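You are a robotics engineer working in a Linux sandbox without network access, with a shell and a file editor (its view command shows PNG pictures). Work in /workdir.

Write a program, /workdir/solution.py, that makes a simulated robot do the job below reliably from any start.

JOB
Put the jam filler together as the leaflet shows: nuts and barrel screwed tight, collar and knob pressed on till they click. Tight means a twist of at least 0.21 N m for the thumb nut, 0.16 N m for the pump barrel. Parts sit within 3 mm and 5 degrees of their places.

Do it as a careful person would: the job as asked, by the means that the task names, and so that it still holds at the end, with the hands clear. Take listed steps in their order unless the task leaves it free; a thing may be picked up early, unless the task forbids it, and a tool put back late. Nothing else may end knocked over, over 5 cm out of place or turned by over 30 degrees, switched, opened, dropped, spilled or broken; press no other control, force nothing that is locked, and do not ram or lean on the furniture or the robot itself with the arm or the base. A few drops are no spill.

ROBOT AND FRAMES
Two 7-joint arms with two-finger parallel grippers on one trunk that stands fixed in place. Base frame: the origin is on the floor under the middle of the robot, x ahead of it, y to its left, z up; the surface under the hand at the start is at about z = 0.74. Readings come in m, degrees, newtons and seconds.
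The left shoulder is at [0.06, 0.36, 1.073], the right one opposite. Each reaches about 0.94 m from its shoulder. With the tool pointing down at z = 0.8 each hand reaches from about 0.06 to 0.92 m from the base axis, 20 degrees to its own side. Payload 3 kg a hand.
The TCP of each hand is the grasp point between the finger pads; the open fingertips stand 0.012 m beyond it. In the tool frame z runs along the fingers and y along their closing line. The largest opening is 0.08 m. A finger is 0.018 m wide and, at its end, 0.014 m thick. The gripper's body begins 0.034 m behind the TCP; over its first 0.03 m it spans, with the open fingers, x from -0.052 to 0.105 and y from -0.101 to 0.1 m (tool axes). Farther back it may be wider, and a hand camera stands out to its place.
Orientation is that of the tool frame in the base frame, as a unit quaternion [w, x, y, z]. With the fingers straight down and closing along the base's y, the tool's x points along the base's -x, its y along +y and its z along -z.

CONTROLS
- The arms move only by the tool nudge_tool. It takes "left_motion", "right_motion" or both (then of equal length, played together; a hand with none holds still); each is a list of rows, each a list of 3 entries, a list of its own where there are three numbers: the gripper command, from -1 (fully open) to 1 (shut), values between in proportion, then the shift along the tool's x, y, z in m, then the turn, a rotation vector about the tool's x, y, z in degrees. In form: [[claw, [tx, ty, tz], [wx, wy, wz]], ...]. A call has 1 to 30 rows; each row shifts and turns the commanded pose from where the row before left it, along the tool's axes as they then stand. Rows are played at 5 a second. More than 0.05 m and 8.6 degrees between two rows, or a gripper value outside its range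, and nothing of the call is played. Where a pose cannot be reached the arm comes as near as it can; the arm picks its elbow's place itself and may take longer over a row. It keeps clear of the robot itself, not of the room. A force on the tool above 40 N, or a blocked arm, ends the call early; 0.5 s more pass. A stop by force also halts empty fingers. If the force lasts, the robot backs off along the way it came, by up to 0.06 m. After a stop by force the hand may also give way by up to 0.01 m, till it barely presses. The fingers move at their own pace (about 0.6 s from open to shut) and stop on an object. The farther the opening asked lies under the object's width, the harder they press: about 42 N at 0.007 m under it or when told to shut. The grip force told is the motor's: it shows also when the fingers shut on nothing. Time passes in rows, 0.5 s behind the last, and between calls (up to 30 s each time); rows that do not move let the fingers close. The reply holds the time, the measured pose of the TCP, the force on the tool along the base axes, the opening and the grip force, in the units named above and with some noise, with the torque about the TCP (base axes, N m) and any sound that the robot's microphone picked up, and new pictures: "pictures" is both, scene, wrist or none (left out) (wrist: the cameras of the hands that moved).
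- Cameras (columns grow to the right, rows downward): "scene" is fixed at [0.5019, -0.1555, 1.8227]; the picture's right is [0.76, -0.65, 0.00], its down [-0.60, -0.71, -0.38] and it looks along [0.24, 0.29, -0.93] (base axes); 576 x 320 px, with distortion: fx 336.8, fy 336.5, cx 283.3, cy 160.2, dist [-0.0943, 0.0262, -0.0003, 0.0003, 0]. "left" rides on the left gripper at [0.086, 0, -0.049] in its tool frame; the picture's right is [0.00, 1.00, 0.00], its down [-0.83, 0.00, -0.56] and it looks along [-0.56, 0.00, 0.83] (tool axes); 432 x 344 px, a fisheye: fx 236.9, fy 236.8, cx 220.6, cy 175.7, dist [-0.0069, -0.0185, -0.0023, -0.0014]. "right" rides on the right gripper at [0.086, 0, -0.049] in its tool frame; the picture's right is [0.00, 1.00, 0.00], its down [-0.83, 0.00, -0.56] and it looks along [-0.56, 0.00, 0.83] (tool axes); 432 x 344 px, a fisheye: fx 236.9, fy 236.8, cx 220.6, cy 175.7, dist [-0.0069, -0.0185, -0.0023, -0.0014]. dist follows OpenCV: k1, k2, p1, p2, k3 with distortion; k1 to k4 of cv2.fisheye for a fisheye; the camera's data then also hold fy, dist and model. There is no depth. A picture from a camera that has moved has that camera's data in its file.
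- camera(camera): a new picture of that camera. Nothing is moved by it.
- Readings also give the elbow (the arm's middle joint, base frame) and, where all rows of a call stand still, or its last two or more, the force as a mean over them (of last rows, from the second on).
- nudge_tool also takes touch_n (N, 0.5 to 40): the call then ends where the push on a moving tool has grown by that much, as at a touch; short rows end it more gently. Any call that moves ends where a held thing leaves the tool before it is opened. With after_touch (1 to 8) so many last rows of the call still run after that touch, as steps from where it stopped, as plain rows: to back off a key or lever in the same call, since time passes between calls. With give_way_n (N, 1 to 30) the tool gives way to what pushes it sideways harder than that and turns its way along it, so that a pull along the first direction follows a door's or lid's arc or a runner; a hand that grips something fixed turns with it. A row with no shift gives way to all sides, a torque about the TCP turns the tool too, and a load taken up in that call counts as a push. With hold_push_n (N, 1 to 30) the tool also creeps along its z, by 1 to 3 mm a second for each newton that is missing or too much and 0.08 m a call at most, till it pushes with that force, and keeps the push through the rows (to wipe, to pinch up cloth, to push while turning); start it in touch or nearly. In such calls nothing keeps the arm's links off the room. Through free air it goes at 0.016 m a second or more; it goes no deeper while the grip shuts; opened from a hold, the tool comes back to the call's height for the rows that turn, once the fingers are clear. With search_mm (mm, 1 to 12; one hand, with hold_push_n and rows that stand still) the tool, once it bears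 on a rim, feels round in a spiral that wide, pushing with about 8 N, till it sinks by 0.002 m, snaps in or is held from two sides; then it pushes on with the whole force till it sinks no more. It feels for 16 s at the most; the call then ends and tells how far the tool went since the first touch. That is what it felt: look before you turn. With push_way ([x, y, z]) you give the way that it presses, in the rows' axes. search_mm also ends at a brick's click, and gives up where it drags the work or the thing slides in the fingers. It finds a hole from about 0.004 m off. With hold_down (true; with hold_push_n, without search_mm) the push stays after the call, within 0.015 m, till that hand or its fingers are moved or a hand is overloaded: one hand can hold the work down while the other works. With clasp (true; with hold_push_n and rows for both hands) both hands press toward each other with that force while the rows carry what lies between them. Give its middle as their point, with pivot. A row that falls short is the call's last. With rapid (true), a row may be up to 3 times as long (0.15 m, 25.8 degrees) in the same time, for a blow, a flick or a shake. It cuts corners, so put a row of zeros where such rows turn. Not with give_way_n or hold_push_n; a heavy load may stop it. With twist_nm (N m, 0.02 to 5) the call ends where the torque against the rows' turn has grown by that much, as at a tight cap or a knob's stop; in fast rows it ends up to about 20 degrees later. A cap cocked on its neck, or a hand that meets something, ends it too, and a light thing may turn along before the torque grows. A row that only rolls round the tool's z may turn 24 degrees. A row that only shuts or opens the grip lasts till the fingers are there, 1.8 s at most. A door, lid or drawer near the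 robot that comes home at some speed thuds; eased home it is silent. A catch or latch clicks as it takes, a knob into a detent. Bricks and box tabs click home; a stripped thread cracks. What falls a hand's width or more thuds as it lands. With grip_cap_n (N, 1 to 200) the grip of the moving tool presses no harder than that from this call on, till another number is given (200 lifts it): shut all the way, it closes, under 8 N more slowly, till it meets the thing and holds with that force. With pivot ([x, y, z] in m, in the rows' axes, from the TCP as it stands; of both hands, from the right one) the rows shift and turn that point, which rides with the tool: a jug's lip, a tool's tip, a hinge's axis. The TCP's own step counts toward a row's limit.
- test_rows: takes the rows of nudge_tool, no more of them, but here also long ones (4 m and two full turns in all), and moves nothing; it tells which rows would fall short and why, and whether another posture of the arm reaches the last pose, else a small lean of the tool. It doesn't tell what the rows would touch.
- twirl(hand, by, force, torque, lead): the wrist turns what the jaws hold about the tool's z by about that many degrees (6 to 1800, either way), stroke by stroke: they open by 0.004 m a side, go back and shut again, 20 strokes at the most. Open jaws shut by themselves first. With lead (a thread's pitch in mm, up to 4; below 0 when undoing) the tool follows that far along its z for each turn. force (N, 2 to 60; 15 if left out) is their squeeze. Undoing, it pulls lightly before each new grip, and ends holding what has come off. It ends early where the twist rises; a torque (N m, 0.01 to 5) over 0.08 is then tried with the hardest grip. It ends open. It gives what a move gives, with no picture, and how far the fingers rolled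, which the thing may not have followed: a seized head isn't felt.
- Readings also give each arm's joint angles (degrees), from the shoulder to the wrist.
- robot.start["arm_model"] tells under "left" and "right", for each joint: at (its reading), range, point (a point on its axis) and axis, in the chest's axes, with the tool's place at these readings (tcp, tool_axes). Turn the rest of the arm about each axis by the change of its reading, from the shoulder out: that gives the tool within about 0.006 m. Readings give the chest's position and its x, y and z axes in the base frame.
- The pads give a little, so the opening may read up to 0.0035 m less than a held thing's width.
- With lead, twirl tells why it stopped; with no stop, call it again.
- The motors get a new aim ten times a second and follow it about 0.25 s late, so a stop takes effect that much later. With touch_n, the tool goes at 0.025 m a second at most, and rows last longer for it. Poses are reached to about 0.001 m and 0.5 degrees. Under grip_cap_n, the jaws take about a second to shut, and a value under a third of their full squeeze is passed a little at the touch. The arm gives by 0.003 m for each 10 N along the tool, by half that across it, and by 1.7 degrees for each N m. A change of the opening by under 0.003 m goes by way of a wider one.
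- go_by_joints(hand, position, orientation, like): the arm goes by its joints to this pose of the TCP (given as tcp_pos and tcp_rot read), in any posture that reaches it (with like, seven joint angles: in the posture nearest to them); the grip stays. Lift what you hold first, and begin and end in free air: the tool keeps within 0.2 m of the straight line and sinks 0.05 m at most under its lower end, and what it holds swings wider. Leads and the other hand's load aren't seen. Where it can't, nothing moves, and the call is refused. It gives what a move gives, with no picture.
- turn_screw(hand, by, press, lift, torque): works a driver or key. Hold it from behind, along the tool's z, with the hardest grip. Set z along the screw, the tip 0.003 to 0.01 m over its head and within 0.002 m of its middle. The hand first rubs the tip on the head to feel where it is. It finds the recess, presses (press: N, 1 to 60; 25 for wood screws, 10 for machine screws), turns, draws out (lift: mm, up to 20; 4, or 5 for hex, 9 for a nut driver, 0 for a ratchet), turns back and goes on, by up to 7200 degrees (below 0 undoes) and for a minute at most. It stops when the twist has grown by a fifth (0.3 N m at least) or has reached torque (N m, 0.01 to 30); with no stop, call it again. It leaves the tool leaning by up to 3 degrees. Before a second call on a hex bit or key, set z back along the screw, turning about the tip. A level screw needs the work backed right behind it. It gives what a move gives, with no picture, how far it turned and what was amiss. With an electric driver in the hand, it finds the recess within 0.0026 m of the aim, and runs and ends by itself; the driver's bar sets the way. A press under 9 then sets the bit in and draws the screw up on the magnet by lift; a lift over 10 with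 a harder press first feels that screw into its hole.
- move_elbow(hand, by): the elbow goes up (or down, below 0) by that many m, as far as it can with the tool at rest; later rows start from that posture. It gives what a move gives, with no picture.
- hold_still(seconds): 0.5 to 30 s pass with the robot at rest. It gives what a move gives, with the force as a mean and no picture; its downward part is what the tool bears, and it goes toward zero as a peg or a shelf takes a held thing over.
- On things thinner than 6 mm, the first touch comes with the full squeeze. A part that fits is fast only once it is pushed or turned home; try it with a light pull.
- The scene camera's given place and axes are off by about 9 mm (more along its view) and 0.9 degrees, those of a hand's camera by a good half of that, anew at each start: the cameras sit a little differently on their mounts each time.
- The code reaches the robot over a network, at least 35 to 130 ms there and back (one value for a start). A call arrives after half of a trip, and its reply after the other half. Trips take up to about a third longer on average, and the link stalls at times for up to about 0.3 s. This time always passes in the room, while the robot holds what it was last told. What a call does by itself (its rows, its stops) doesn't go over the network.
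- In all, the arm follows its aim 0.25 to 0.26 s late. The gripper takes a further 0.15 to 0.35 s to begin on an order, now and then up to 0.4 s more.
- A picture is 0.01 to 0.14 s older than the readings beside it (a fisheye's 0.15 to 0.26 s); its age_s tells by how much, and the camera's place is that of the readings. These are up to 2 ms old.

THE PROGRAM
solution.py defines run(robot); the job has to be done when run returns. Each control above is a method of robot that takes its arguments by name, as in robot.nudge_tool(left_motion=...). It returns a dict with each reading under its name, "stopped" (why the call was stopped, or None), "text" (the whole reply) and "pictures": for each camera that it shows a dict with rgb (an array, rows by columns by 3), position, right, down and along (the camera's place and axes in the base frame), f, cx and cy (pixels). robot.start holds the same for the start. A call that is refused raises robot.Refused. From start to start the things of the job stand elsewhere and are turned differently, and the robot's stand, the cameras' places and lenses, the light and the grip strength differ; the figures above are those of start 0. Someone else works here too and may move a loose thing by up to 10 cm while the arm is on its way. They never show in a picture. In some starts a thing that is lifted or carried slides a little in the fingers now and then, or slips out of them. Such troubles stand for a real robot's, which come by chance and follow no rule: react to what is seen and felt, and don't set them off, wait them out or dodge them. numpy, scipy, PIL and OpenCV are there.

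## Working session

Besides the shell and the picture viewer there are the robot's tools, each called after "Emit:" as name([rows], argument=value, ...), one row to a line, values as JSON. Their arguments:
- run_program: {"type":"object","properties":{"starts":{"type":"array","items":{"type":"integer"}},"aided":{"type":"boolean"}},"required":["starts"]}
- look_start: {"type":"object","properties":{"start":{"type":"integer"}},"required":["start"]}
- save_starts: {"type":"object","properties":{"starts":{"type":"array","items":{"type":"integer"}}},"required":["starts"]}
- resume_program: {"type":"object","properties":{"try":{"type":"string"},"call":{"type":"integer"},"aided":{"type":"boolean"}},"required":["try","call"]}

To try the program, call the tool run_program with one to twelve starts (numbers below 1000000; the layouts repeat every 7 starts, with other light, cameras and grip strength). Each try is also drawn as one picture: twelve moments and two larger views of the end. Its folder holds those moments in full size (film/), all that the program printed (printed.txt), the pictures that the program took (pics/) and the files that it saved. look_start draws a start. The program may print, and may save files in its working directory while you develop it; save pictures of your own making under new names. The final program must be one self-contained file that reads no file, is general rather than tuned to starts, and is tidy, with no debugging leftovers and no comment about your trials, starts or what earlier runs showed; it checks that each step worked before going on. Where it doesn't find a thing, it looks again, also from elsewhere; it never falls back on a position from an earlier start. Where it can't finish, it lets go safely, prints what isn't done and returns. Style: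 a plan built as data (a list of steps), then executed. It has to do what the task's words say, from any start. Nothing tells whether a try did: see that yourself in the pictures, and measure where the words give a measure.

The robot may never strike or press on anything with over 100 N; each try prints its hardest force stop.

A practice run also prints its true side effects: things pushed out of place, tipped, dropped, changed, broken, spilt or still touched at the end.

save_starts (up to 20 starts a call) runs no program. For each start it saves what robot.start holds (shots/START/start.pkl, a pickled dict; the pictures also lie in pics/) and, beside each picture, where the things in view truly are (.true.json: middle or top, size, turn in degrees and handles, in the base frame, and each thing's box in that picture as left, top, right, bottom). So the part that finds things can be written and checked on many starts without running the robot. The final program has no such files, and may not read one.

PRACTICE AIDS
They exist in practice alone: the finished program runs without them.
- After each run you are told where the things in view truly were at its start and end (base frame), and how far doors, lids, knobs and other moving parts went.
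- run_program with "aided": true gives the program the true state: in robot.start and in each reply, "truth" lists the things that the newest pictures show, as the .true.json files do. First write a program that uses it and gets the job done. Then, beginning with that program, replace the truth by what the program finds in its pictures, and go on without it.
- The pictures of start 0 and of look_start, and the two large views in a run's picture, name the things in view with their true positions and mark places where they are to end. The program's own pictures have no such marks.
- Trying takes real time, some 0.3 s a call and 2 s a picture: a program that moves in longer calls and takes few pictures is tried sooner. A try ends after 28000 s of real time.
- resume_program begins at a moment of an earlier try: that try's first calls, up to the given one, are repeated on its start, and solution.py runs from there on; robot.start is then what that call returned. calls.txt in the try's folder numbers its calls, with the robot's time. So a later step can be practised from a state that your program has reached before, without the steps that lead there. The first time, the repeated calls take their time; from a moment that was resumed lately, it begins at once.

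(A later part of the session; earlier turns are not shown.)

Emit:
run_program(starts=[7,8,9,10,11,12,13,5], aided=true)

```text
start 7: the program ran to its end; ended at 235 s after 131 calls; force stops 0; side effects: none; picture: runs/019_start7/film.png
truly, at the start (base frame, m): filler base middle [0.794, 0.173, 0.784], turned -75.0 degrees; pump block middle [0.916, 0.46, 0.756], turned -106.0 degrees; jam nozzle middle [0.758, -0.077, 0.762], turned -89.0 degrees; jam nozzle middle [0.759, -0.147, 0.762], turned -89.0 degrees; valve cage middle [0.774, 0.525, 0.758], turned -105.0 degrees; valve ball middle [0.754, -0.237, 0.759], turned -89.0 degrees; jam hopper middle [0.849, -0.23, 0.796], turned -89.0 degrees; hopper lid middle [0.679, 0.439, 0.757], turned -79.0 degrees; piston middle [0.861, -0.07, 0.802], turned -89.0 degrees; thumb nut middle [0.647, 0.26, 0.747], turned -58.0 degrees; thumb nut middle [0.741, 0.343, 0.747], turned -86.0 degrees; pump barrel middle [0.862, -0.135, 0.783], turned -89.0 degrees; barrel collar middle [0.611, 0.09, 0.748], turned -74.0 degrees; pump knob middle [0.658, -0.091, 0.755], turned -86.0 degrees; draining board middle [0.808, -0.161, 0.752], turned -89.0 degrees
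truly, at the end (base frame, m): filler base middle [0.679, 0.168, 0.784], turned -66.0 degrees; pump block middle [0.916, 0.46, 0.756], turned -106.0 degrees; jam nozzle middle [0.758, -0.077, 0.762], turned -89.0 degrees; jam nozzle middle [0.759, -0.147, 0.762], turned -89.0 degrees; valve cage middle [0.774, 0.525, 0.758], turned -105.0 degrees; valve ball middle [0.754, -0.237, 0.759], turned -89.0 degrees; jam hopper middle [0.849, -0.23, 0.796], turned -89.0 degrees; hopper lid middle [0.679, 0.439, 0.757], turned -79.0 degrees; piston middle [0.861, -0.07, 0.802], turned -89.0 degrees; thumb nut middle [0.605, 0.344, 0.747], turned -54.0 degrees; thumb nut middle [0.741, 0.343, 0.747], turned -86.0 degrees; pump barrel middle [0.862, -0.135, 0.783], turned -89.0 degrees; barrel collar middle [0.61, -0.038, 0.748], turned -84.0 degrees; pump knob middle [0.658, -0.091, 0.755], turned -86.0 degrees; draining board middle [0.808, -0.161, 0.752], turned -89.0 degrees
draw the block within reach: the block is out of reach
draw the block within reach: the block is out of reach
draw the block within reach: the block is out of reach
draw the block within reach: the block is out of reach
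step 3 time 234.6 pics 28 real 434

start 8: the program ran to its end; ended at 1723 s after 307 calls; force stops 0; side effects: none; picture: runs/019_start8/film.png
truly, at the start (base frame, m): filler base middle [0.757, 0.166, 0.784], turned -62.0 degrees; pump block middle [0.87, 0.479, 0.756], turned -108.0 degrees; jam nozzle middle [0.747, -0.043, 0.762], turned -87.0 degrees; jam nozzle middle [0.75, -0.113, 0.762], turned -87.0 degrees; valve cage middle [0.775, 0.49, 0.758], turned -79.0 degrees; valve ball middle [0.747, -0.203, 0.759], turned -87.0 degrees; jam hopper middle [0.842, -0.194, 0.796], turned -87.0 degrees; hopper lid middle [0.672, 0.452, 0.757], turned -77.0 degrees; piston middle [0.85, -0.033, 0.802], turned -87.0 degrees; thumb nut middle [0.7, 0.338, 0.747], turned -94.0 degrees; thumb nut middle [0.877, 0.343, 0.747], turned -88.0 degrees; pump barrel middle [0.853, -0.098, 0.783], turned -87.0 degrees; barrel collar middle [0.586, 0.006, 0.748], turned -89.0 degrees; pump knob middle [0.64, -0.087, 0.755], turned -95.0 degrees
truly, at the end (base frame, m): filler base middle [0.667, 0.183, 0.784], turned -70.0 degrees; pump block middle [0.682, 0.188, 0.796], turned -70.0 degrees; jam nozzle middle [0.747, -0.043, 0.762], turned -87.0 degrees; jam nozzle middle [0.75, -0.113, 0.762], turned -87.0 degrees; valve cage middle [0.697, 0.565, 0.758], turned -76.0 degrees; valve ball middle [0.747, -0.203, 0.759], turned -87.0 degrees; jam hopper middle [0.842, -0.194, 0.796], turned -87.0 degrees; hopper lid middle [0.672, 0.452, 0.757], turned -77.0 degrees; piston middle [0.85, -0.033, 0.802], turned -87.0 degrees; thumb nut middle [0.7, 0.338, 0.747], turned -94.0 degrees; thumb nut middle [0.663, 0.269, 0.819], turned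 -125.0 degrees; pump barrel middle [0.853, -0.098, 0.783], turned -87.0 degrees; barrel collar middle [0.586, 0.006, 0.748], turned -89.0 degrees; pump knob middle [0.64, -0.087, 0.755], turned -95.0 degrees; draining board middle [0.799, -0.126, 0.752], turned -87.0 degrees
left thumb nut tight: the left nut does not get tight
left thumb nut tight: the left nut does not get tight
left thumb nut tight: the left nut does not get tight
left thumb nut tight: the left nut does not get tight
step 6 time 1723.2 pics 41 real 2661

start 9: the program ran to its end; ended at 719 s after 239 calls; force stops 0; side effects: none; picture: runs/019_start9/film.png
truly, at the start (base frame, m): filler base middle [0.812, 0.155, 0.784], turned -109.0 degrees; pump block middle [0.844, 0.427, 0.756], turned -86.0 degrees; jam nozzle middle [0.778, -0.04, 0.762], turned -91.0 degrees; jam nozzle middle [0.776, -0.11, 0.762], turned -91.0 degrees; valve cage middle [0.765, 0.549, 0.758], turned -114.0 degrees; valve ball middle [0.767, -0.199, 0.759], turned -91.0 degrees; jam hopper middle [0.862, -0.196, 0.796], turned -91.0 degrees; hopper lid middle [0.662, 0.45, 0.757], turned -80.0 degrees; piston middle [0.881, -0.037, 0.802], turned -91.0 degrees; thumb nut middle [0.658, 0.296, 0.747], turned -105.0 degrees; thumb nut middle [0.761, 0.354, 0.747], turned -88.0 degrees; pump barrel middle [0.879, -0.102, 0.783], turned -91.0 degrees; barrel collar middle [0.604, 0.034, 0.748], turned -82.0 degrees; pump knob middle [0.671, -0.103, 0.755], turned -75.0 degrees; draining board middle [0.824, -0.126, 0.752], turned -91.0 degrees
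truly, at the end (base frame, m): filler base middle [0.674, 0.169, 0.784], turned -66.0 degrees; pump block middle [0.689, 0.176, 0.796], turned -66.0 degrees; jam nozzle middle [0.778, -0.04, 0.762], turned -91.0 degrees; jam nozzle middle [0.776, -0.11, 0.762], turned -91.0 degrees; valve cage middle [0.958, 0.133, 0.754], turned -142.0 degrees; valve ball middle [0.767, -0.199, 0.759], turned -91.0 degrees; jam hopper middle [0.862, -0.196, 0.796], turned -91.0 degrees; hopper lid middle [0.662, 0.45, 0.757], turned -80.0 degrees; piston middle [0.881, -0.037, 0.802], turned -91.0 degrees; thumb nut middle [0.651, 0.305, 0.747], turned -111.0 degrees; thumb nut middle [0.663, 0.254, 0.819], turned -134.0 degrees; pump barrel middle [0.879, -0.102, 0.783], turned -91.0 degrees; barrel collar middle [0.604, 0.034, 0.748], turned -82.0 degrees; pump knob middle [0.671, -0.103, 0.755], turned -75.0 degrees
left thumb nut tight: the left nut does not get tight
right thumb nut onto its stud: the right nut is not in its seat
right thumb nut onto its stud: no hand can take the right nut to its place
right thumb nut onto its stud: no hand can take the right nut to its place
right thumb nut onto its stud: no hand can take the right nut to its place
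step 7 time 719.4 pics 43 real 1235

start 10: the program ran to its end; ended at 2063 s after 539 calls; force stops 0; side effects: none; picture: runs/019_start10/film.png
truly, at the start (base frame, m): filler base middle [0.787, 0.187, 0.784], turned -109.0 degrees; pump block middle [0.915, 0.453, 0.756], turned -98.0 degrees; jam nozzle middle [0.758, -0.008, 0.762], turned -91.0 degrees; jam nozzle middle [0.757, -0.078, 0.762], turned -91.0 degrees; valve cage middle [0.799, 0.534, 0.758], turned -86.0 degrees; valve ball middle [0.748, -0.168, 0.759], turned -91.0 degrees; jam hopper middle [0.843, -0.164, 0.796], turned -91.0 degrees; hopper lid middle [0.665, 0.46, 0.757], turned -116.0 degrees; piston middle [0.861, -0.005, 0.802], turned -91.0 degrees; thumb nut middle [0.823, 0.393, 0.747], turned -109.0 degrees; thumb nut middle [0.827, 0.455, 0.747], turned -76.0 degrees; pump barrel middle [0.86, -0.07, 0.783], turned -91.0 degrees; barrel collar middle [0.588, -0.003, 0.748], turned -99.0 degrees; pump knob middle [0.619, -0.108, 0.755], turned -101.0 degrees; draining board middle [0.804, -0.094, 0.752], turned -91.0 degrees
truly, at the end (base frame, m): filler base middle [0.679, 0.19, 0.784], turned -66.0 degrees; pump block middle [0.695, 0.196, 0.796], turned -66.0 degrees; jam nozzle middle [0.62, 0.212, 0.794], turned -66.0 degrees; jam nozzle middle [0.657, 0.13, 0.794], turned -66.0 degrees; valve cage middle [0.799, 0.534, 0.758], turned -86.0 degrees; valve ball middle [0.747, -0.167, 0.759], turned -91.0 degrees; jam hopper middle [0.842, -0.164, 0.796], turned -92.0 degrees; hopper lid middle [0.665, 0.46, 0.757], turned -116.0 degrees; piston middle [0.86, -0.004, 0.802], turned -91.0 degrees; thumb nut middle [0.669, 0.275,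 0.819], turned -179.0 degrees; thumb nut middle [0.736, 0.125, 0.819], turned -93.0 degrees; pump barrel middle [0.859, -0.069, 0.783], turned -91.0 degrees; barrel collar middle [0.588, -0.003, 0.748], turned -99.0 degrees; pump knob middle [0.619, -0.108, 0.755], turned -101.0 degrees; draining board middle [0.804, -0.093, 0.752], turned -91.0 degrees
left thumb nut tight: the left nut does not get tight
left thumb nut tight: the left nut does not get tight
left thumb nut tight: the left nut does not get tight
pump barrel into the block: the right hand did not arrive (stopped in row 7 (right hand): the held thing left the tool; the commanded pose is now the measured one)
pump barrel into the block: the hopper is nowhere to be seen
pump barrel into the block: the hopper is nowhere to be seen
pump barrel into the block: the hopper is nowhere to be seen
step 11 time 2062.6 pics 80 real 3289

start 11: the program ran to its end; ended at 1644 s after 370 calls; force stops 0; side effects: none; picture: runs/019_start11/film.png
truly, at the start (base frame, m): filler base middle [0.77, 0.162, 0.784], turned -68.0 degrees; pump block middle [0.844, 0.432, 0.756], turned -96.0 degrees; jam nozzle middle [0.78, -0.081, 0.762], turned -87.0 degrees; jam nozzle middle [0.783, -0.151, 0.762], turned -87.0 degrees; valve cage middle [0.766, 0.481, 0.758], turned -81.0 degrees; valve ball middle [0.78, -0.241, 0.759], turned -87.0 degrees; jam hopper middle [0.875, -0.232, 0.796], turned -87.0 degrees; hopper lid middle [0.672, 0.455, 0.757], turned -98.0 degrees; piston middle [0.882, -0.071, 0.802], turned -87.0 degrees; thumb nut middle [0.752, 0.335, 0.747], turned -84.0 degrees; thumb nut middle [0.642, 0.338, 0.747], turned -87.0 degrees; pump barrel middle [0.885, -0.136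, 0.783], turned -87.0 degrees; barrel collar middle [0.658, -0.038, 0.748], turned -110.0 degrees; pump knob middle [0.648, -0.114, 0.755], turned -119.0 degrees
truly, at the end (base frame, m): filler base middle [0.671, 0.185, 0.784], turned -75.0 degrees; pump block middle [0.687, 0.189, 0.796], turned -75.0 degrees; jam nozzle middle [0.78, -0.081, 0.762], turned -87.0 degrees; jam nozzle middle [0.783, -0.151, 0.762], turned -87.0 degrees; valve cage middle [0.766, 0.481, 0.758], turned -81.0 degrees; valve ball middle [0.78, -0.241, 0.759], turned -87.0 degrees; jam hopper middle [0.875, -0.232, 0.796], turned -87.0 degrees; hopper lid middle [0.672, 0.455, 0.757], turned -98.0 degrees; piston middle [0.882, -0.071, 0.802], turned -87.0 degrees; thumb nut middle [0.674, 0.271, 0.819], turned -142.0 degrees; thumb nut middle [0.642, 0.338, 0.747], turned -87.0 degrees; pump barrel middle [0.885, -0.136, 0.783], turned -87.0 degrees; barrel collar middle [0.658, -0.038, 0.748], turned -110.0 degrees; pump knob middle [0.648, -0.114, 0.755], turned -119.0 degrees; jam filler leaflet middle [1.031, 0.37, 0.873], turned -94.0 degrees
left thumb nut tight: the left nut does not get tight
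left thumb nut tight: the left nut does not get tight
left thumb nut tight: the left nut does not get tight
left thumb nut tight: the left nut does not get tight
step 6 time 1644.4 pics 38 real 2575

start 12: the program ran to its end; ended at 1767 s after 446 calls; force stops 0; side effects: none; picture: runs/019_start12/film.png
truly, at the start (base frame, m): filler base middle [0.832, 0.165, 0.784], turned -93.0 degrees; pump block middle [0.916, 0.458, 0.756], turned -89.0 degrees; jam nozzle middle [0.824, -0.04, 0.762], turned -112.0 degrees; jam nozzle middle [0.798, -0.104, 0.762], turned -112.0 degrees; valve cage middle [0.647, 0.508, 0.758], turned -123.0 degrees; valve ball middle [0.757, -0.185, 0.759], turned -112.0 degrees; jam hopper middle [0.847, -0.216, 0.796], turned -112.0 degrees; hopper lid middle [0.663, 0.402, 0.757], turned -98.0 degrees; piston middle [0.921, -0.074, 0.802], turned -112.0 degrees; thumb nut middle [0.691, 0.272, 0.747], turned -70.0 degrees; thumb nut middle [0.804, 0.485, 0.747], turned -97.0 degrees; pump barrel middle [0.897, -0.134, 0.783], turned -112.0 degrees; barrel collar middle [0.648, 0.027, 0.748], turned -77.0 degrees; pump knob middle [0.625, -0.101, 0.755], turned -114.0 degrees; draining board middle [0.836, -0.136, 0.752], turned -112.0 degrees
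truly, at the end (base frame, m): filler base middle [0.679, 0.174, 0.784], turned -68.0 degrees; pump block middle [0.693, 0.18, 0.796], turned -68.0 degrees; jam nozzle middle [0.824, -0.04, 0.762], turned -112.0 degrees; jam nozzle middle [0.798, -0.104, 0.762], turned -112.0 degrees; valve cage middle [0.647, 0.508, 0.758], turned -123.0 degrees; valve ball middle [0.757, -0.185, 0.759], turned -112.0 degrees; jam hopper middle [0.847, -0.216, 0.796], turned -112.0 degrees; hopper lid middle [0.663, 0.402, 0.757], turned -98.0 degrees; piston middle [0.921, -0.074, 0.802], turned -112.0 degrees; thumb nut middle [0.671, 0.259, 0.819], turned -104.0 degrees; thumb nut middle [0.726, 0.502, 0.747], turned -89.0 degrees; pump barrel middle [0.897, -0.134, 0.783], turned -112.0 degrees; barrel collar middle [0.691, -0.039, 0.748], turned -75.0 degrees; pump knob middle [0.625, -0.101, 0.755], turned -114.0 degrees; draining board middle [0.836, -0.136, 0.752], turned -112.0 degrees; jam filler leaflet middle [1.111, 0.318, 0.873], turned -88.0 degrees
left thumb nut tight: the left nut does not get tight
left thumb nut tight: the left nut does not get tight
left thumb nut tight: the left nut does not get tight
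left thumb nut tight: the left nut does not get tight
step 6 time 1766.6 pics 50 real 2868

start 13: the program ran to its end; ended at 2127 s after 664 calls; force stops 0; side effects: none; picture: runs/019_start13/film.png
truly, at the start (base frame, m): filler base middle [0.761, 0.171, 0.784], turned -66.0 degrees; pump block middle [0.861, 0.43, 0.756], turned -91.0 degrees; jam nozzle middle [0.841, -0.059, 0.762], turned -117.0 degrees; jam nozzle middle [0.809, -0.122, 0.762], turned -117.0 degrees; valve cage middle [0.772, 0.516, 0.758], turned -57.0 degrees; valve ball middle [0.762, -0.199, 0.759], turned -117.0 degrees; jam hopper middle [0.85, -0.237, 0.796], turned -117.0 degrees; hopper lid middle [0.664, 0.432, 0.757], turned -59.0 degrees; piston middle [0.935, -0.101, 0.802], turned -117.0 degrees; thumb nut middle [0.783, 0.364, 0.747], turned -122.0 degrees; thumb nut middle [0.781, 0.441, 0.747], turned -85.0 degrees; pump barrel middle [0.906, -0.159, 0.783], turned -117.0 degrees; barrel collar middle [0.609, 0.0, 0.748], turned -83.0 degrees; pump knob middle [0.622, -0.141, 0.755], turned -71.0 degrees
truly, at the end (base frame, m): filler base middle [0.669, 0.181, 0.784], turned -73.0 degrees; pump block middle [0.685, 0.185, 0.796], turned -73.0 degrees; jam nozzle middle [0.613, 0.209, 0.794], turned -73.0 degrees; jam nozzle middle [0.639, 0.123, 0.794], turned -73.0 degrees; valve cage middle [0.683, 0.222, 0.812], turned -8.0 degrees; valve ball middle [0.762, -0.198, 0.759], turned -117.0 degrees; jam hopper middle [0.712, -0.343, 0.79], turned -137.0 degrees; hopper lid middle [0.664, 0.432, 0.757], turned -59.0 degrees; piston middle [0.704, 0.153, 0.85], turned -92.0 degrees; thumb nut middle [0.67, 0.266, 0.819], turned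 177.0 degrees; thumb nut middle [0.717, 0.109, 0.819], turned -148.0 degrees; pump barrel middle [0.704, 0.153, 0.832], turned -110.0 degrees; barrel collar middle [0.704, 0.153, 0.869], turned -66.0 degrees; pump knob middle [0.704, 0.153, 0.91], turned -48.0 degrees
left thumb nut tight: the left nut does not get tight
left thumb nut tight: the left nut does not get tight
left thumb nut tight: the left nut does not get tight
valve ball into the cage: no hand can take the ball to its place
valve ball into the cage: no hand can take the ball to its place
valve ball into the cage: no hand can take the ball to its place
valve ball into the cage: no hand can take the ball to its place
step 17 time 2126.9 pics 86 real 3632

start 5: the program ran to its end; ended at 2231 s after 750 calls; force stops 0; side effects: none; picture: runs/019_start5/film.png
truly, at the start (base frame, m): filler base middle [0.832, 0.165, 0.784], turned -93.0 degrees; pump block middle [0.916, 0.458, 0.756], turned -89.0 degrees; jam nozzle middle [0.824, -0.04, 0.762], turned -112.0 degrees; jam nozzle middle [0.798, -0.104, 0.762], turned -112.0 degrees; valve cage middle [0.647, 0.508, 0.758], turned -123.0 degrees; valve ball middle [0.757, -0.185, 0.759], turned -112.0 degrees; jam hopper middle [0.847, -0.216, 0.796], turned -112.0 degrees; hopper lid middle [0.663, 0.402, 0.757], turned -98.0 degrees; piston middle [0.921, -0.074, 0.802], turned -112.0 degrees; thumb nut middle [0.691, 0.272, 0.747], turned -70.0 degrees; thumb nut middle [0.804, 0.485, 0.747], turned -97.0 degrees; pump barrel middle [0.897, -0.134, 0.783], turned -112.0 degrees; barrel collar middle [0.648, 0.027, 0.748], turned -77.0 degrees; pump knob middle [0.625, -0.101, 0.755], turned -114.0 degrees;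 draining board middle [0.836, -0.136, 0.752], turned -112.0 degrees
truly, at the end (base frame, m): filler base middle [0.684, 0.172, 0.784], turned -65.0 degrees; pump block middle [0.699, 0.18, 0.796], turned -65.0 degrees; jam nozzle middle [0.624, 0.195, 0.794], turned -65.0 degrees; jam nozzle middle [0.662, 0.112, 0.794], turned -65.0 degrees; valve cage middle [0.692, 0.217, 0.812], turned -64.0 degrees; valve ball middle [0.757, -0.185, 0.759], turned -112.0 degrees; jam hopper middle [0.688, -0.319, 0.79], turned -101.0 degrees; hopper lid middle [0.663, 0.402, 0.757], turned -98.0 degrees; piston middle [0.722, 0.151, 0.85], turned -84.0 degrees; thumb nut middle [0.673, 0.257, 0.819], turned -116.0 degrees; thumb nut middle [0.741, 0.108, 0.819], turned -150.0 degrees; pump barrel middle [0.722, 0.151, 0.832], turned -81.0 degrees; barrel collar middle [0.722, 0.151, 0.869], turned -68.0 degrees; pump knob middle [0.722, 0.151, 0.91], turned -99.0 degrees
block onto the studs: the left hand did not arrive (stopped in row 13 (left hand): the held thing left the tool; the commanded pose is now the measured one)
left thumb nut tight: the left nut does not get tight
left thumb nut tight: the left nut does not get tight
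left thumb nut tight: the left nut does not get tight
left nozzle into its socket: the left nozzle is 4 mm short of its place
left nozzle into its socket: the left nozzle does not go in
valve ball into the cage: no hand can take the ball to its place
valve ball into the cage: no hand can take the ball to its place
valve ball into the cage: no hand can take the ball to its place
valve ball into the cage: no hand can take the ball to its place
step 17 time 2231.1 pics 100 real 3784
```

```bash
cd /workdir; V=1 W=170 ./lg 19 11 '=====.6' | grep -v ' l 2 ' | sed -n '8,40p' | sed 's/{by[^}]*}//; s/hold_still {seconds: 1}/still/'; G='twirl|SETB' ./lg 19 13 | sed 's/{by[^}]*}//' | cut -c1-170
```

```text
 286.9 #149 l 1 [678.9 261.1 834.5] y-15.3 t0.3 F 0.3 -0.5 -0.3 M 0.02 0.02 -0.02 w 46.4 0.0
 287.6 #150 l 1 [678.7 260.1 834.6] y-15.9 t0.3 F -0.1 -0.8 0.0 M -0.01 0.0 0.02 w 46.4 0.2
 289.4 #151 l 1 [678.7 260.5 834.7] y-15.7 t0.3 F 1.0 2.3 -0.7 M 0.02 0.02 0.0 w 27.3 22.6
 291.6 #152 l 8 {hp: 4} [678.2 260.2 834.4] y-105.5 t0.3 F -5.4 2.8 4.3 M -0.04 -0.02 0.09 w 27.3 22.7
 355.8 #153 l twirl  [678. 260.8 831.4] y134.3 t0.8 F 0.3 0.2 -0.1 M 0.02 0.01 0.02 w 42.7 0.0 fingers rolled: 1020.0 stroke
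 418.3 #154 l twirl  [677.5 261. 830.5] y134.2 t0.9 F 0.0 0.5 -0.4 M 0.04 -0.02 0.01 w 42.7 0.0 fingers rolled: 900.0 stroke
 477.5 #155 l twirl  [676.1 260.7 833.4] y-85.5 t1.1 F 0.2 -1.7 0.6 M 0.02 -0.02 0.02 w 42.4 0.0 fingers rolled: 455.0 strok
 478.7 #156 l 1 [676.1 260.7 833.4] y-85.5 t1.1 F 2.4 -1.3 -1.0 M -0.05 0.02 0.06 w 26.4 23.2
 480.3 #157 l still [676.1 260.7 833.4] y-85.4 t1.1 F 1.3 0.3 0.1 M 0.03 0.15 0.05 w 26.4 22.7
 482.9 #159 l still [676.1 260.7 833.4] y-85.7 t1.1 F 0.5 0.0 -0.3 M -0.01 -0.2 0.09 w 26.4 23.0
 485.5 #161 l still [676.1 260.7 833.3] y-86.0 t1.1 F -1.6 3.6 3.5 M 0.04 0.06 0.14 w 26.4 22.8
 488.1 #163 l still [676.1 260.7 833.3] y-86.3 t1.2 F 0.5 3.3 1.0 M 0.06 0.1 0.1 w 26.4 22.8
 490.7 #165 l still [676.1 260.6 833.3] y-87.1 t1.0 F 2.2 -1.0 -0.4 M 0.04 -0.09 0.16 w 26.4 23.4
 493.3 #167 l still [676.1 260.6 833.3] y-87.4 t1.1 F -1.4 3.4 2.9 M 0.05 -0.07 0.11 w 26.4 22.8
 496.1 #169 l still [676.1 260.5 833.3] y-88.2 t1.1 F -0.1 -0.6 -0.4 M -0.04 -0.21 0.19 w 26.4 23.8
 498.7 #171 l still [676. 260.5 833.3] y-88.5 t1.0 F 0.2 0.6 1.1 M 0.08 0.2 0.13 w 26.4 22.7
 501.3 #173 l still [676. 260.5 833.3] y-89.0 t1.0 F 0.4 -1.1 1.0 M -0.07 -0.21 0.16 w 26.4 22.9
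 503.9 #175 l still [676. 260.5 833.3] y-89.4 t1.0 F -1.5 1.0 0.4 M 0.06 0.18 0.17 w 26.4 23.0
 506.5 #177 l still [676. 260.6 833.3] y-90.3 t1.1 F 3.6 -0.5 0.1 M 0.03 0.16 0.1 w 26.6 23.3
 533.4 #178 l twirl  [676.3 262.3 834.5] y-87.2 t0.7 F 0.2 0.1 -0.1 M 0.01 -0.04 0.0 w 41.6 0.1 fingers rolled: 177.0 stroke
 534.6 #179 l 1 [676.3 262.3 834.4] y-87.2 t0.7 F 0.4 0.7 0.2 M 0.03 0.2 -0.02 w 26.4 22.4
 536.2 #180 l still [676.3 262.3 834.4] y-87.2 t0.7 F -1.2 0.2 1.8 M 0.01 0.23 0.03 w 26.4 22.8
 538.8 #182 l still [676.3 262.4 834.4] y-87.5 t0.7 F -2.1 0.6 2.8 M 0.0 0.11 0.11 w 26.4 23.0
 541.4 #184 l still [676.3 262.4 834.4] y-87.9 t0.6 F -0.3 -0.9 0.6 M -0.04 -0.24 0.05 w 26.4 23.0
 544.0 #186 l still [676.3 262.4 834.4] y-88.2 t0.6 F -1.0 0.7 1.9 M 0.06 0.21 0.09 w 26.5 23.5
 546.6 #188 l still [676.3 262.4 834.4] y-88.9 t0.6 F -0.7 -0.1 0.5 M 0.04 0.17 0.15 w 26.5 23.1
 549.2 #190 l still [676.3 262.4 834.4] y-89.2 t0.7 F -3.0 0.3 1.8 M 0.0 0.11 0.1 w 26.5 22.7
 551.8 #192 l still [676.2 262.4 834.4] y-89.6 t0.6 F 5.7 2.1 -0.1 M 0.05 0.15 0.16 w 26.5 23.2
 554.4 #194 l still [676.3 262.3 834.4] y-90.5 t0.6 F 1.2 -1.5 0.2 M -0.05 -0.2 0.12 w 26.5 23.0
 557.0 #196 l still [676.4 262.2 834.3] y-90.8 t0.9 F -2.0 0.6 4.7 M -0.06 -0.06 0.1 w 26.5 23.0
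 559.6 #198 l still [676.3 262.3 834.3] y-91.1 t0.8 F 4.5 0.1 -0.2 M 0.05 0.14 0.13 w 26.5 23.4
 562.2 #200 l still [676.3 262.3 834.3] y-91.9 t0.8 F -0.9 -0.6 -0.3 M -0.07 -0.24 0.18 w 26.5 23.1
 588.1 #201 l twirl  [675.7 260.4 835. ] y-91.5 t0.6 F 0.3 -0.1 0.3 M 0.03 -0.02 -0.02 w 41.4 0.0 fingers rolled: 175.0 stro
 362.9 #169 l twirl  [675. 260.2 832.1] y125.8 t1.0 F 0.3 0.0 1.0 M -0.03 -0.02 0.0 w 42.1 0.1 fingers rolled: 1030.0 strokes: 7
 426.4 #170 l twirl  [674.9 260.3 829.8] y125.6 t1.0 F 0.4 0.2 0.9 M 0.05 -0.01 0.0 w 42.5 0.0 fingers rolled: 900.0 strokes: 6
 469.5 #171 l twirl  [674.9 260.4 829.6] y-58.4 t0.6 F -0.1 0.0 0.3 M 0.01 0.01 0.02 w 41.5 0.0 fingers rolled: 184.0 strokes: 5 stopped: TWIST
 526.0 #194 l twirl  [674.5 261. 830.5] y-135.7 t0.5 F -0.8 0.3 0.3 M 0.0 0.02 0.02 w 42.1 0.1 fingers rolled: 252.0 strokes: 4 stopped: TWIST
 617.8 #217 l twirl  [674.6 261.6 835.1] y-101.2 t0.2 F -0.1 0.0 0.1 M -0.02 0.0 0.0 w 41.9 0.0 fingers rolled: 559.0 strokes: 7 stopped: TWIST
 645.9 SETBACK the left nut does not get tight
 705.9 #252 l twirl  [673.4 261.9 834.7] y-109.4 t0.3 F -0.2 0.2 -0.3 M -0.04 -0.03 0.0 w 41.4 0.2 fingers rolled: 366.0 strokes: 5 stopped: TWIST
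 761.4 #275 l twirl  [673.7 262.3 834.6] y-110.5 t0.7 F 1.4 0.3 -0.2 M 0.0 0.02 0.0 w 42.8 0.1 fingers rolled: 175.0 strokes: 4 stopped: TWIST
 817.5 #298 l twirl  [673. 262.5 835.6] y-148.2 t0.8 F 0.4 0.5 -0.4 M -0.04 0.0 -0.01 w 42.6 0.0 fingers rolled: 211.0 strokes: 4 stopped: TWIST
 909.9 #321 l twirl  [674. 263.4 837. ] y126.1 t0.5 F -0.7 -0.5 -0.4 M 0.0 -0.04 0.02 w 42.0 0.0 fingers rolled: 800.0 strokes: 6
 973.9 #322 l twirl  [673.2 264.8 836.6] y125.2 t0.4 F 0.4 -0.1 -0.6 M 0.02 0.0 0.0 w 42.1 0.0 fingers rolled: 900.0 strokes: 6
 973.9 SETBACK the left nut does not get tight
1067.2 #336 l twirl  [672.2 264.7 836.6] y126.9 t1.3 F 0.2 0.9 -0.9 M 0.04 0.02 -0.03 w 42.0 0.0 fingers rolled: 1030.0 strokes: 7
1131.5 #337 l twirl  [667.8 265.8 837.1] y126.4 t1.0 F 0.2 -0.4 -0.6 M 0.0 -0.01 0.01 w 42.0 0.1 fingers rolled: 900.0 strokes: 6
1194.1 #338 l twirl  [669.4 266.6 837.1] y-79.0 t0.7 F -0.3 -0.9 -0.2 M 0.01 -0.01 0.03 w 42.2 0.1 fingers rolled: 544.0 strokes: 6 stopped: TWIST
1254.7 #361 l twirl  [669.7 266.9 837. ] y-49.2 t0.5 F -0.5 0.4 -0.4 M 0.02 -0.01 -0.01 w 42.4 0.1 fingers rolled: 187.0 strokes: 4 stopped: TWIST
1349.2 #384 l twirl  [668.8 266.7 837.1] y125.6 t0.8 F -0.1 0.2 0.5 M -0.03 0.02 -0.02 w 41.7 0.0 fingers rolled: 1080.0 strokes: 7
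1349.2 SETBACK the left nut does not get tight
1419.6 #397 l twirl  [669.7 266.9 835.3] y-165.5 t0.5 F -0.3 0.1 0.5 M 0.0 0.02 0.03 w 42.1 0.1 fingers rolled: 418.0 strokes: 6 stopped: TWIST
1563.9 #454 l twirl  [717.5 110.5 832.1] y121.4 t0.9 F 0.2 0.1 0.3 M 0.0 -0.03 -0.01 w 42.5 0.0 fingers rolled: 1020.0 strokes: 7
1627.0 #455 l twirl  [717.6 110.4 829. ] y120.7 t1.1 F -0.7 0.2 -1.3 M -0.02 0.0 -0.02 w 42.5 0.1 fingers rolled: 900.0 strokes: 6
1674.1 #456 l twirl  [717.2 110. 829.5] y-74.5 t0.8 F -0.8 -0.4 -0.5 M 0.01 -0.02 -0.02 w 42.5 0.1 fingers rolled: 251.0 strokes: 5 stopped: TWIST
1895.7 #557 l twirl  [703.7 153.4 858.6] y125.3 t0.6 F -0.4 -0.2 -0.9 M 0.01 -0.01 0.03 w 42.7 0.1 fingers rolled: 1030.0 strokes: 7
1917.7 #558 l twirl  [703.9 153.6 859. ] y-71.6 t0.7 F 0.2 0.2 -0.5 M 0.0 0.03 0.0 w 43.5 0.1 fingers rolled: 2.0 strokes: 2 stopped: TWIST
2097.2 SETBACK no hand can take the ball to its place
2107.2 SETBACK no hand can take the ball to its place
2117.2 SETBACK no hand can take the ball to its place
2126.9 SETBACK no hand can take the ball to its place
```

```bash
cd /workdir && ls && wc -l src/*
```

```text
build.py
ed.py
exp
geo.py
lg
lib0.py
lib1.py
m1.py
m2.py
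m3.py
m4.py
meas.py
o1.py
o2.py
o3.py
off.py
pics
runs
shots
solution.py
src
start0
t1.py
t2.py
t3.py
t4.py
t5.py
tmp
  317 src/a_geometry.py
  288 src/b_vision.py
  147 src/c_motion.py
  154 src/d_search.py
  293 src/e_handling.py
  342 src/f_job.py
   93 src/z_dev.py
 1634 total
```

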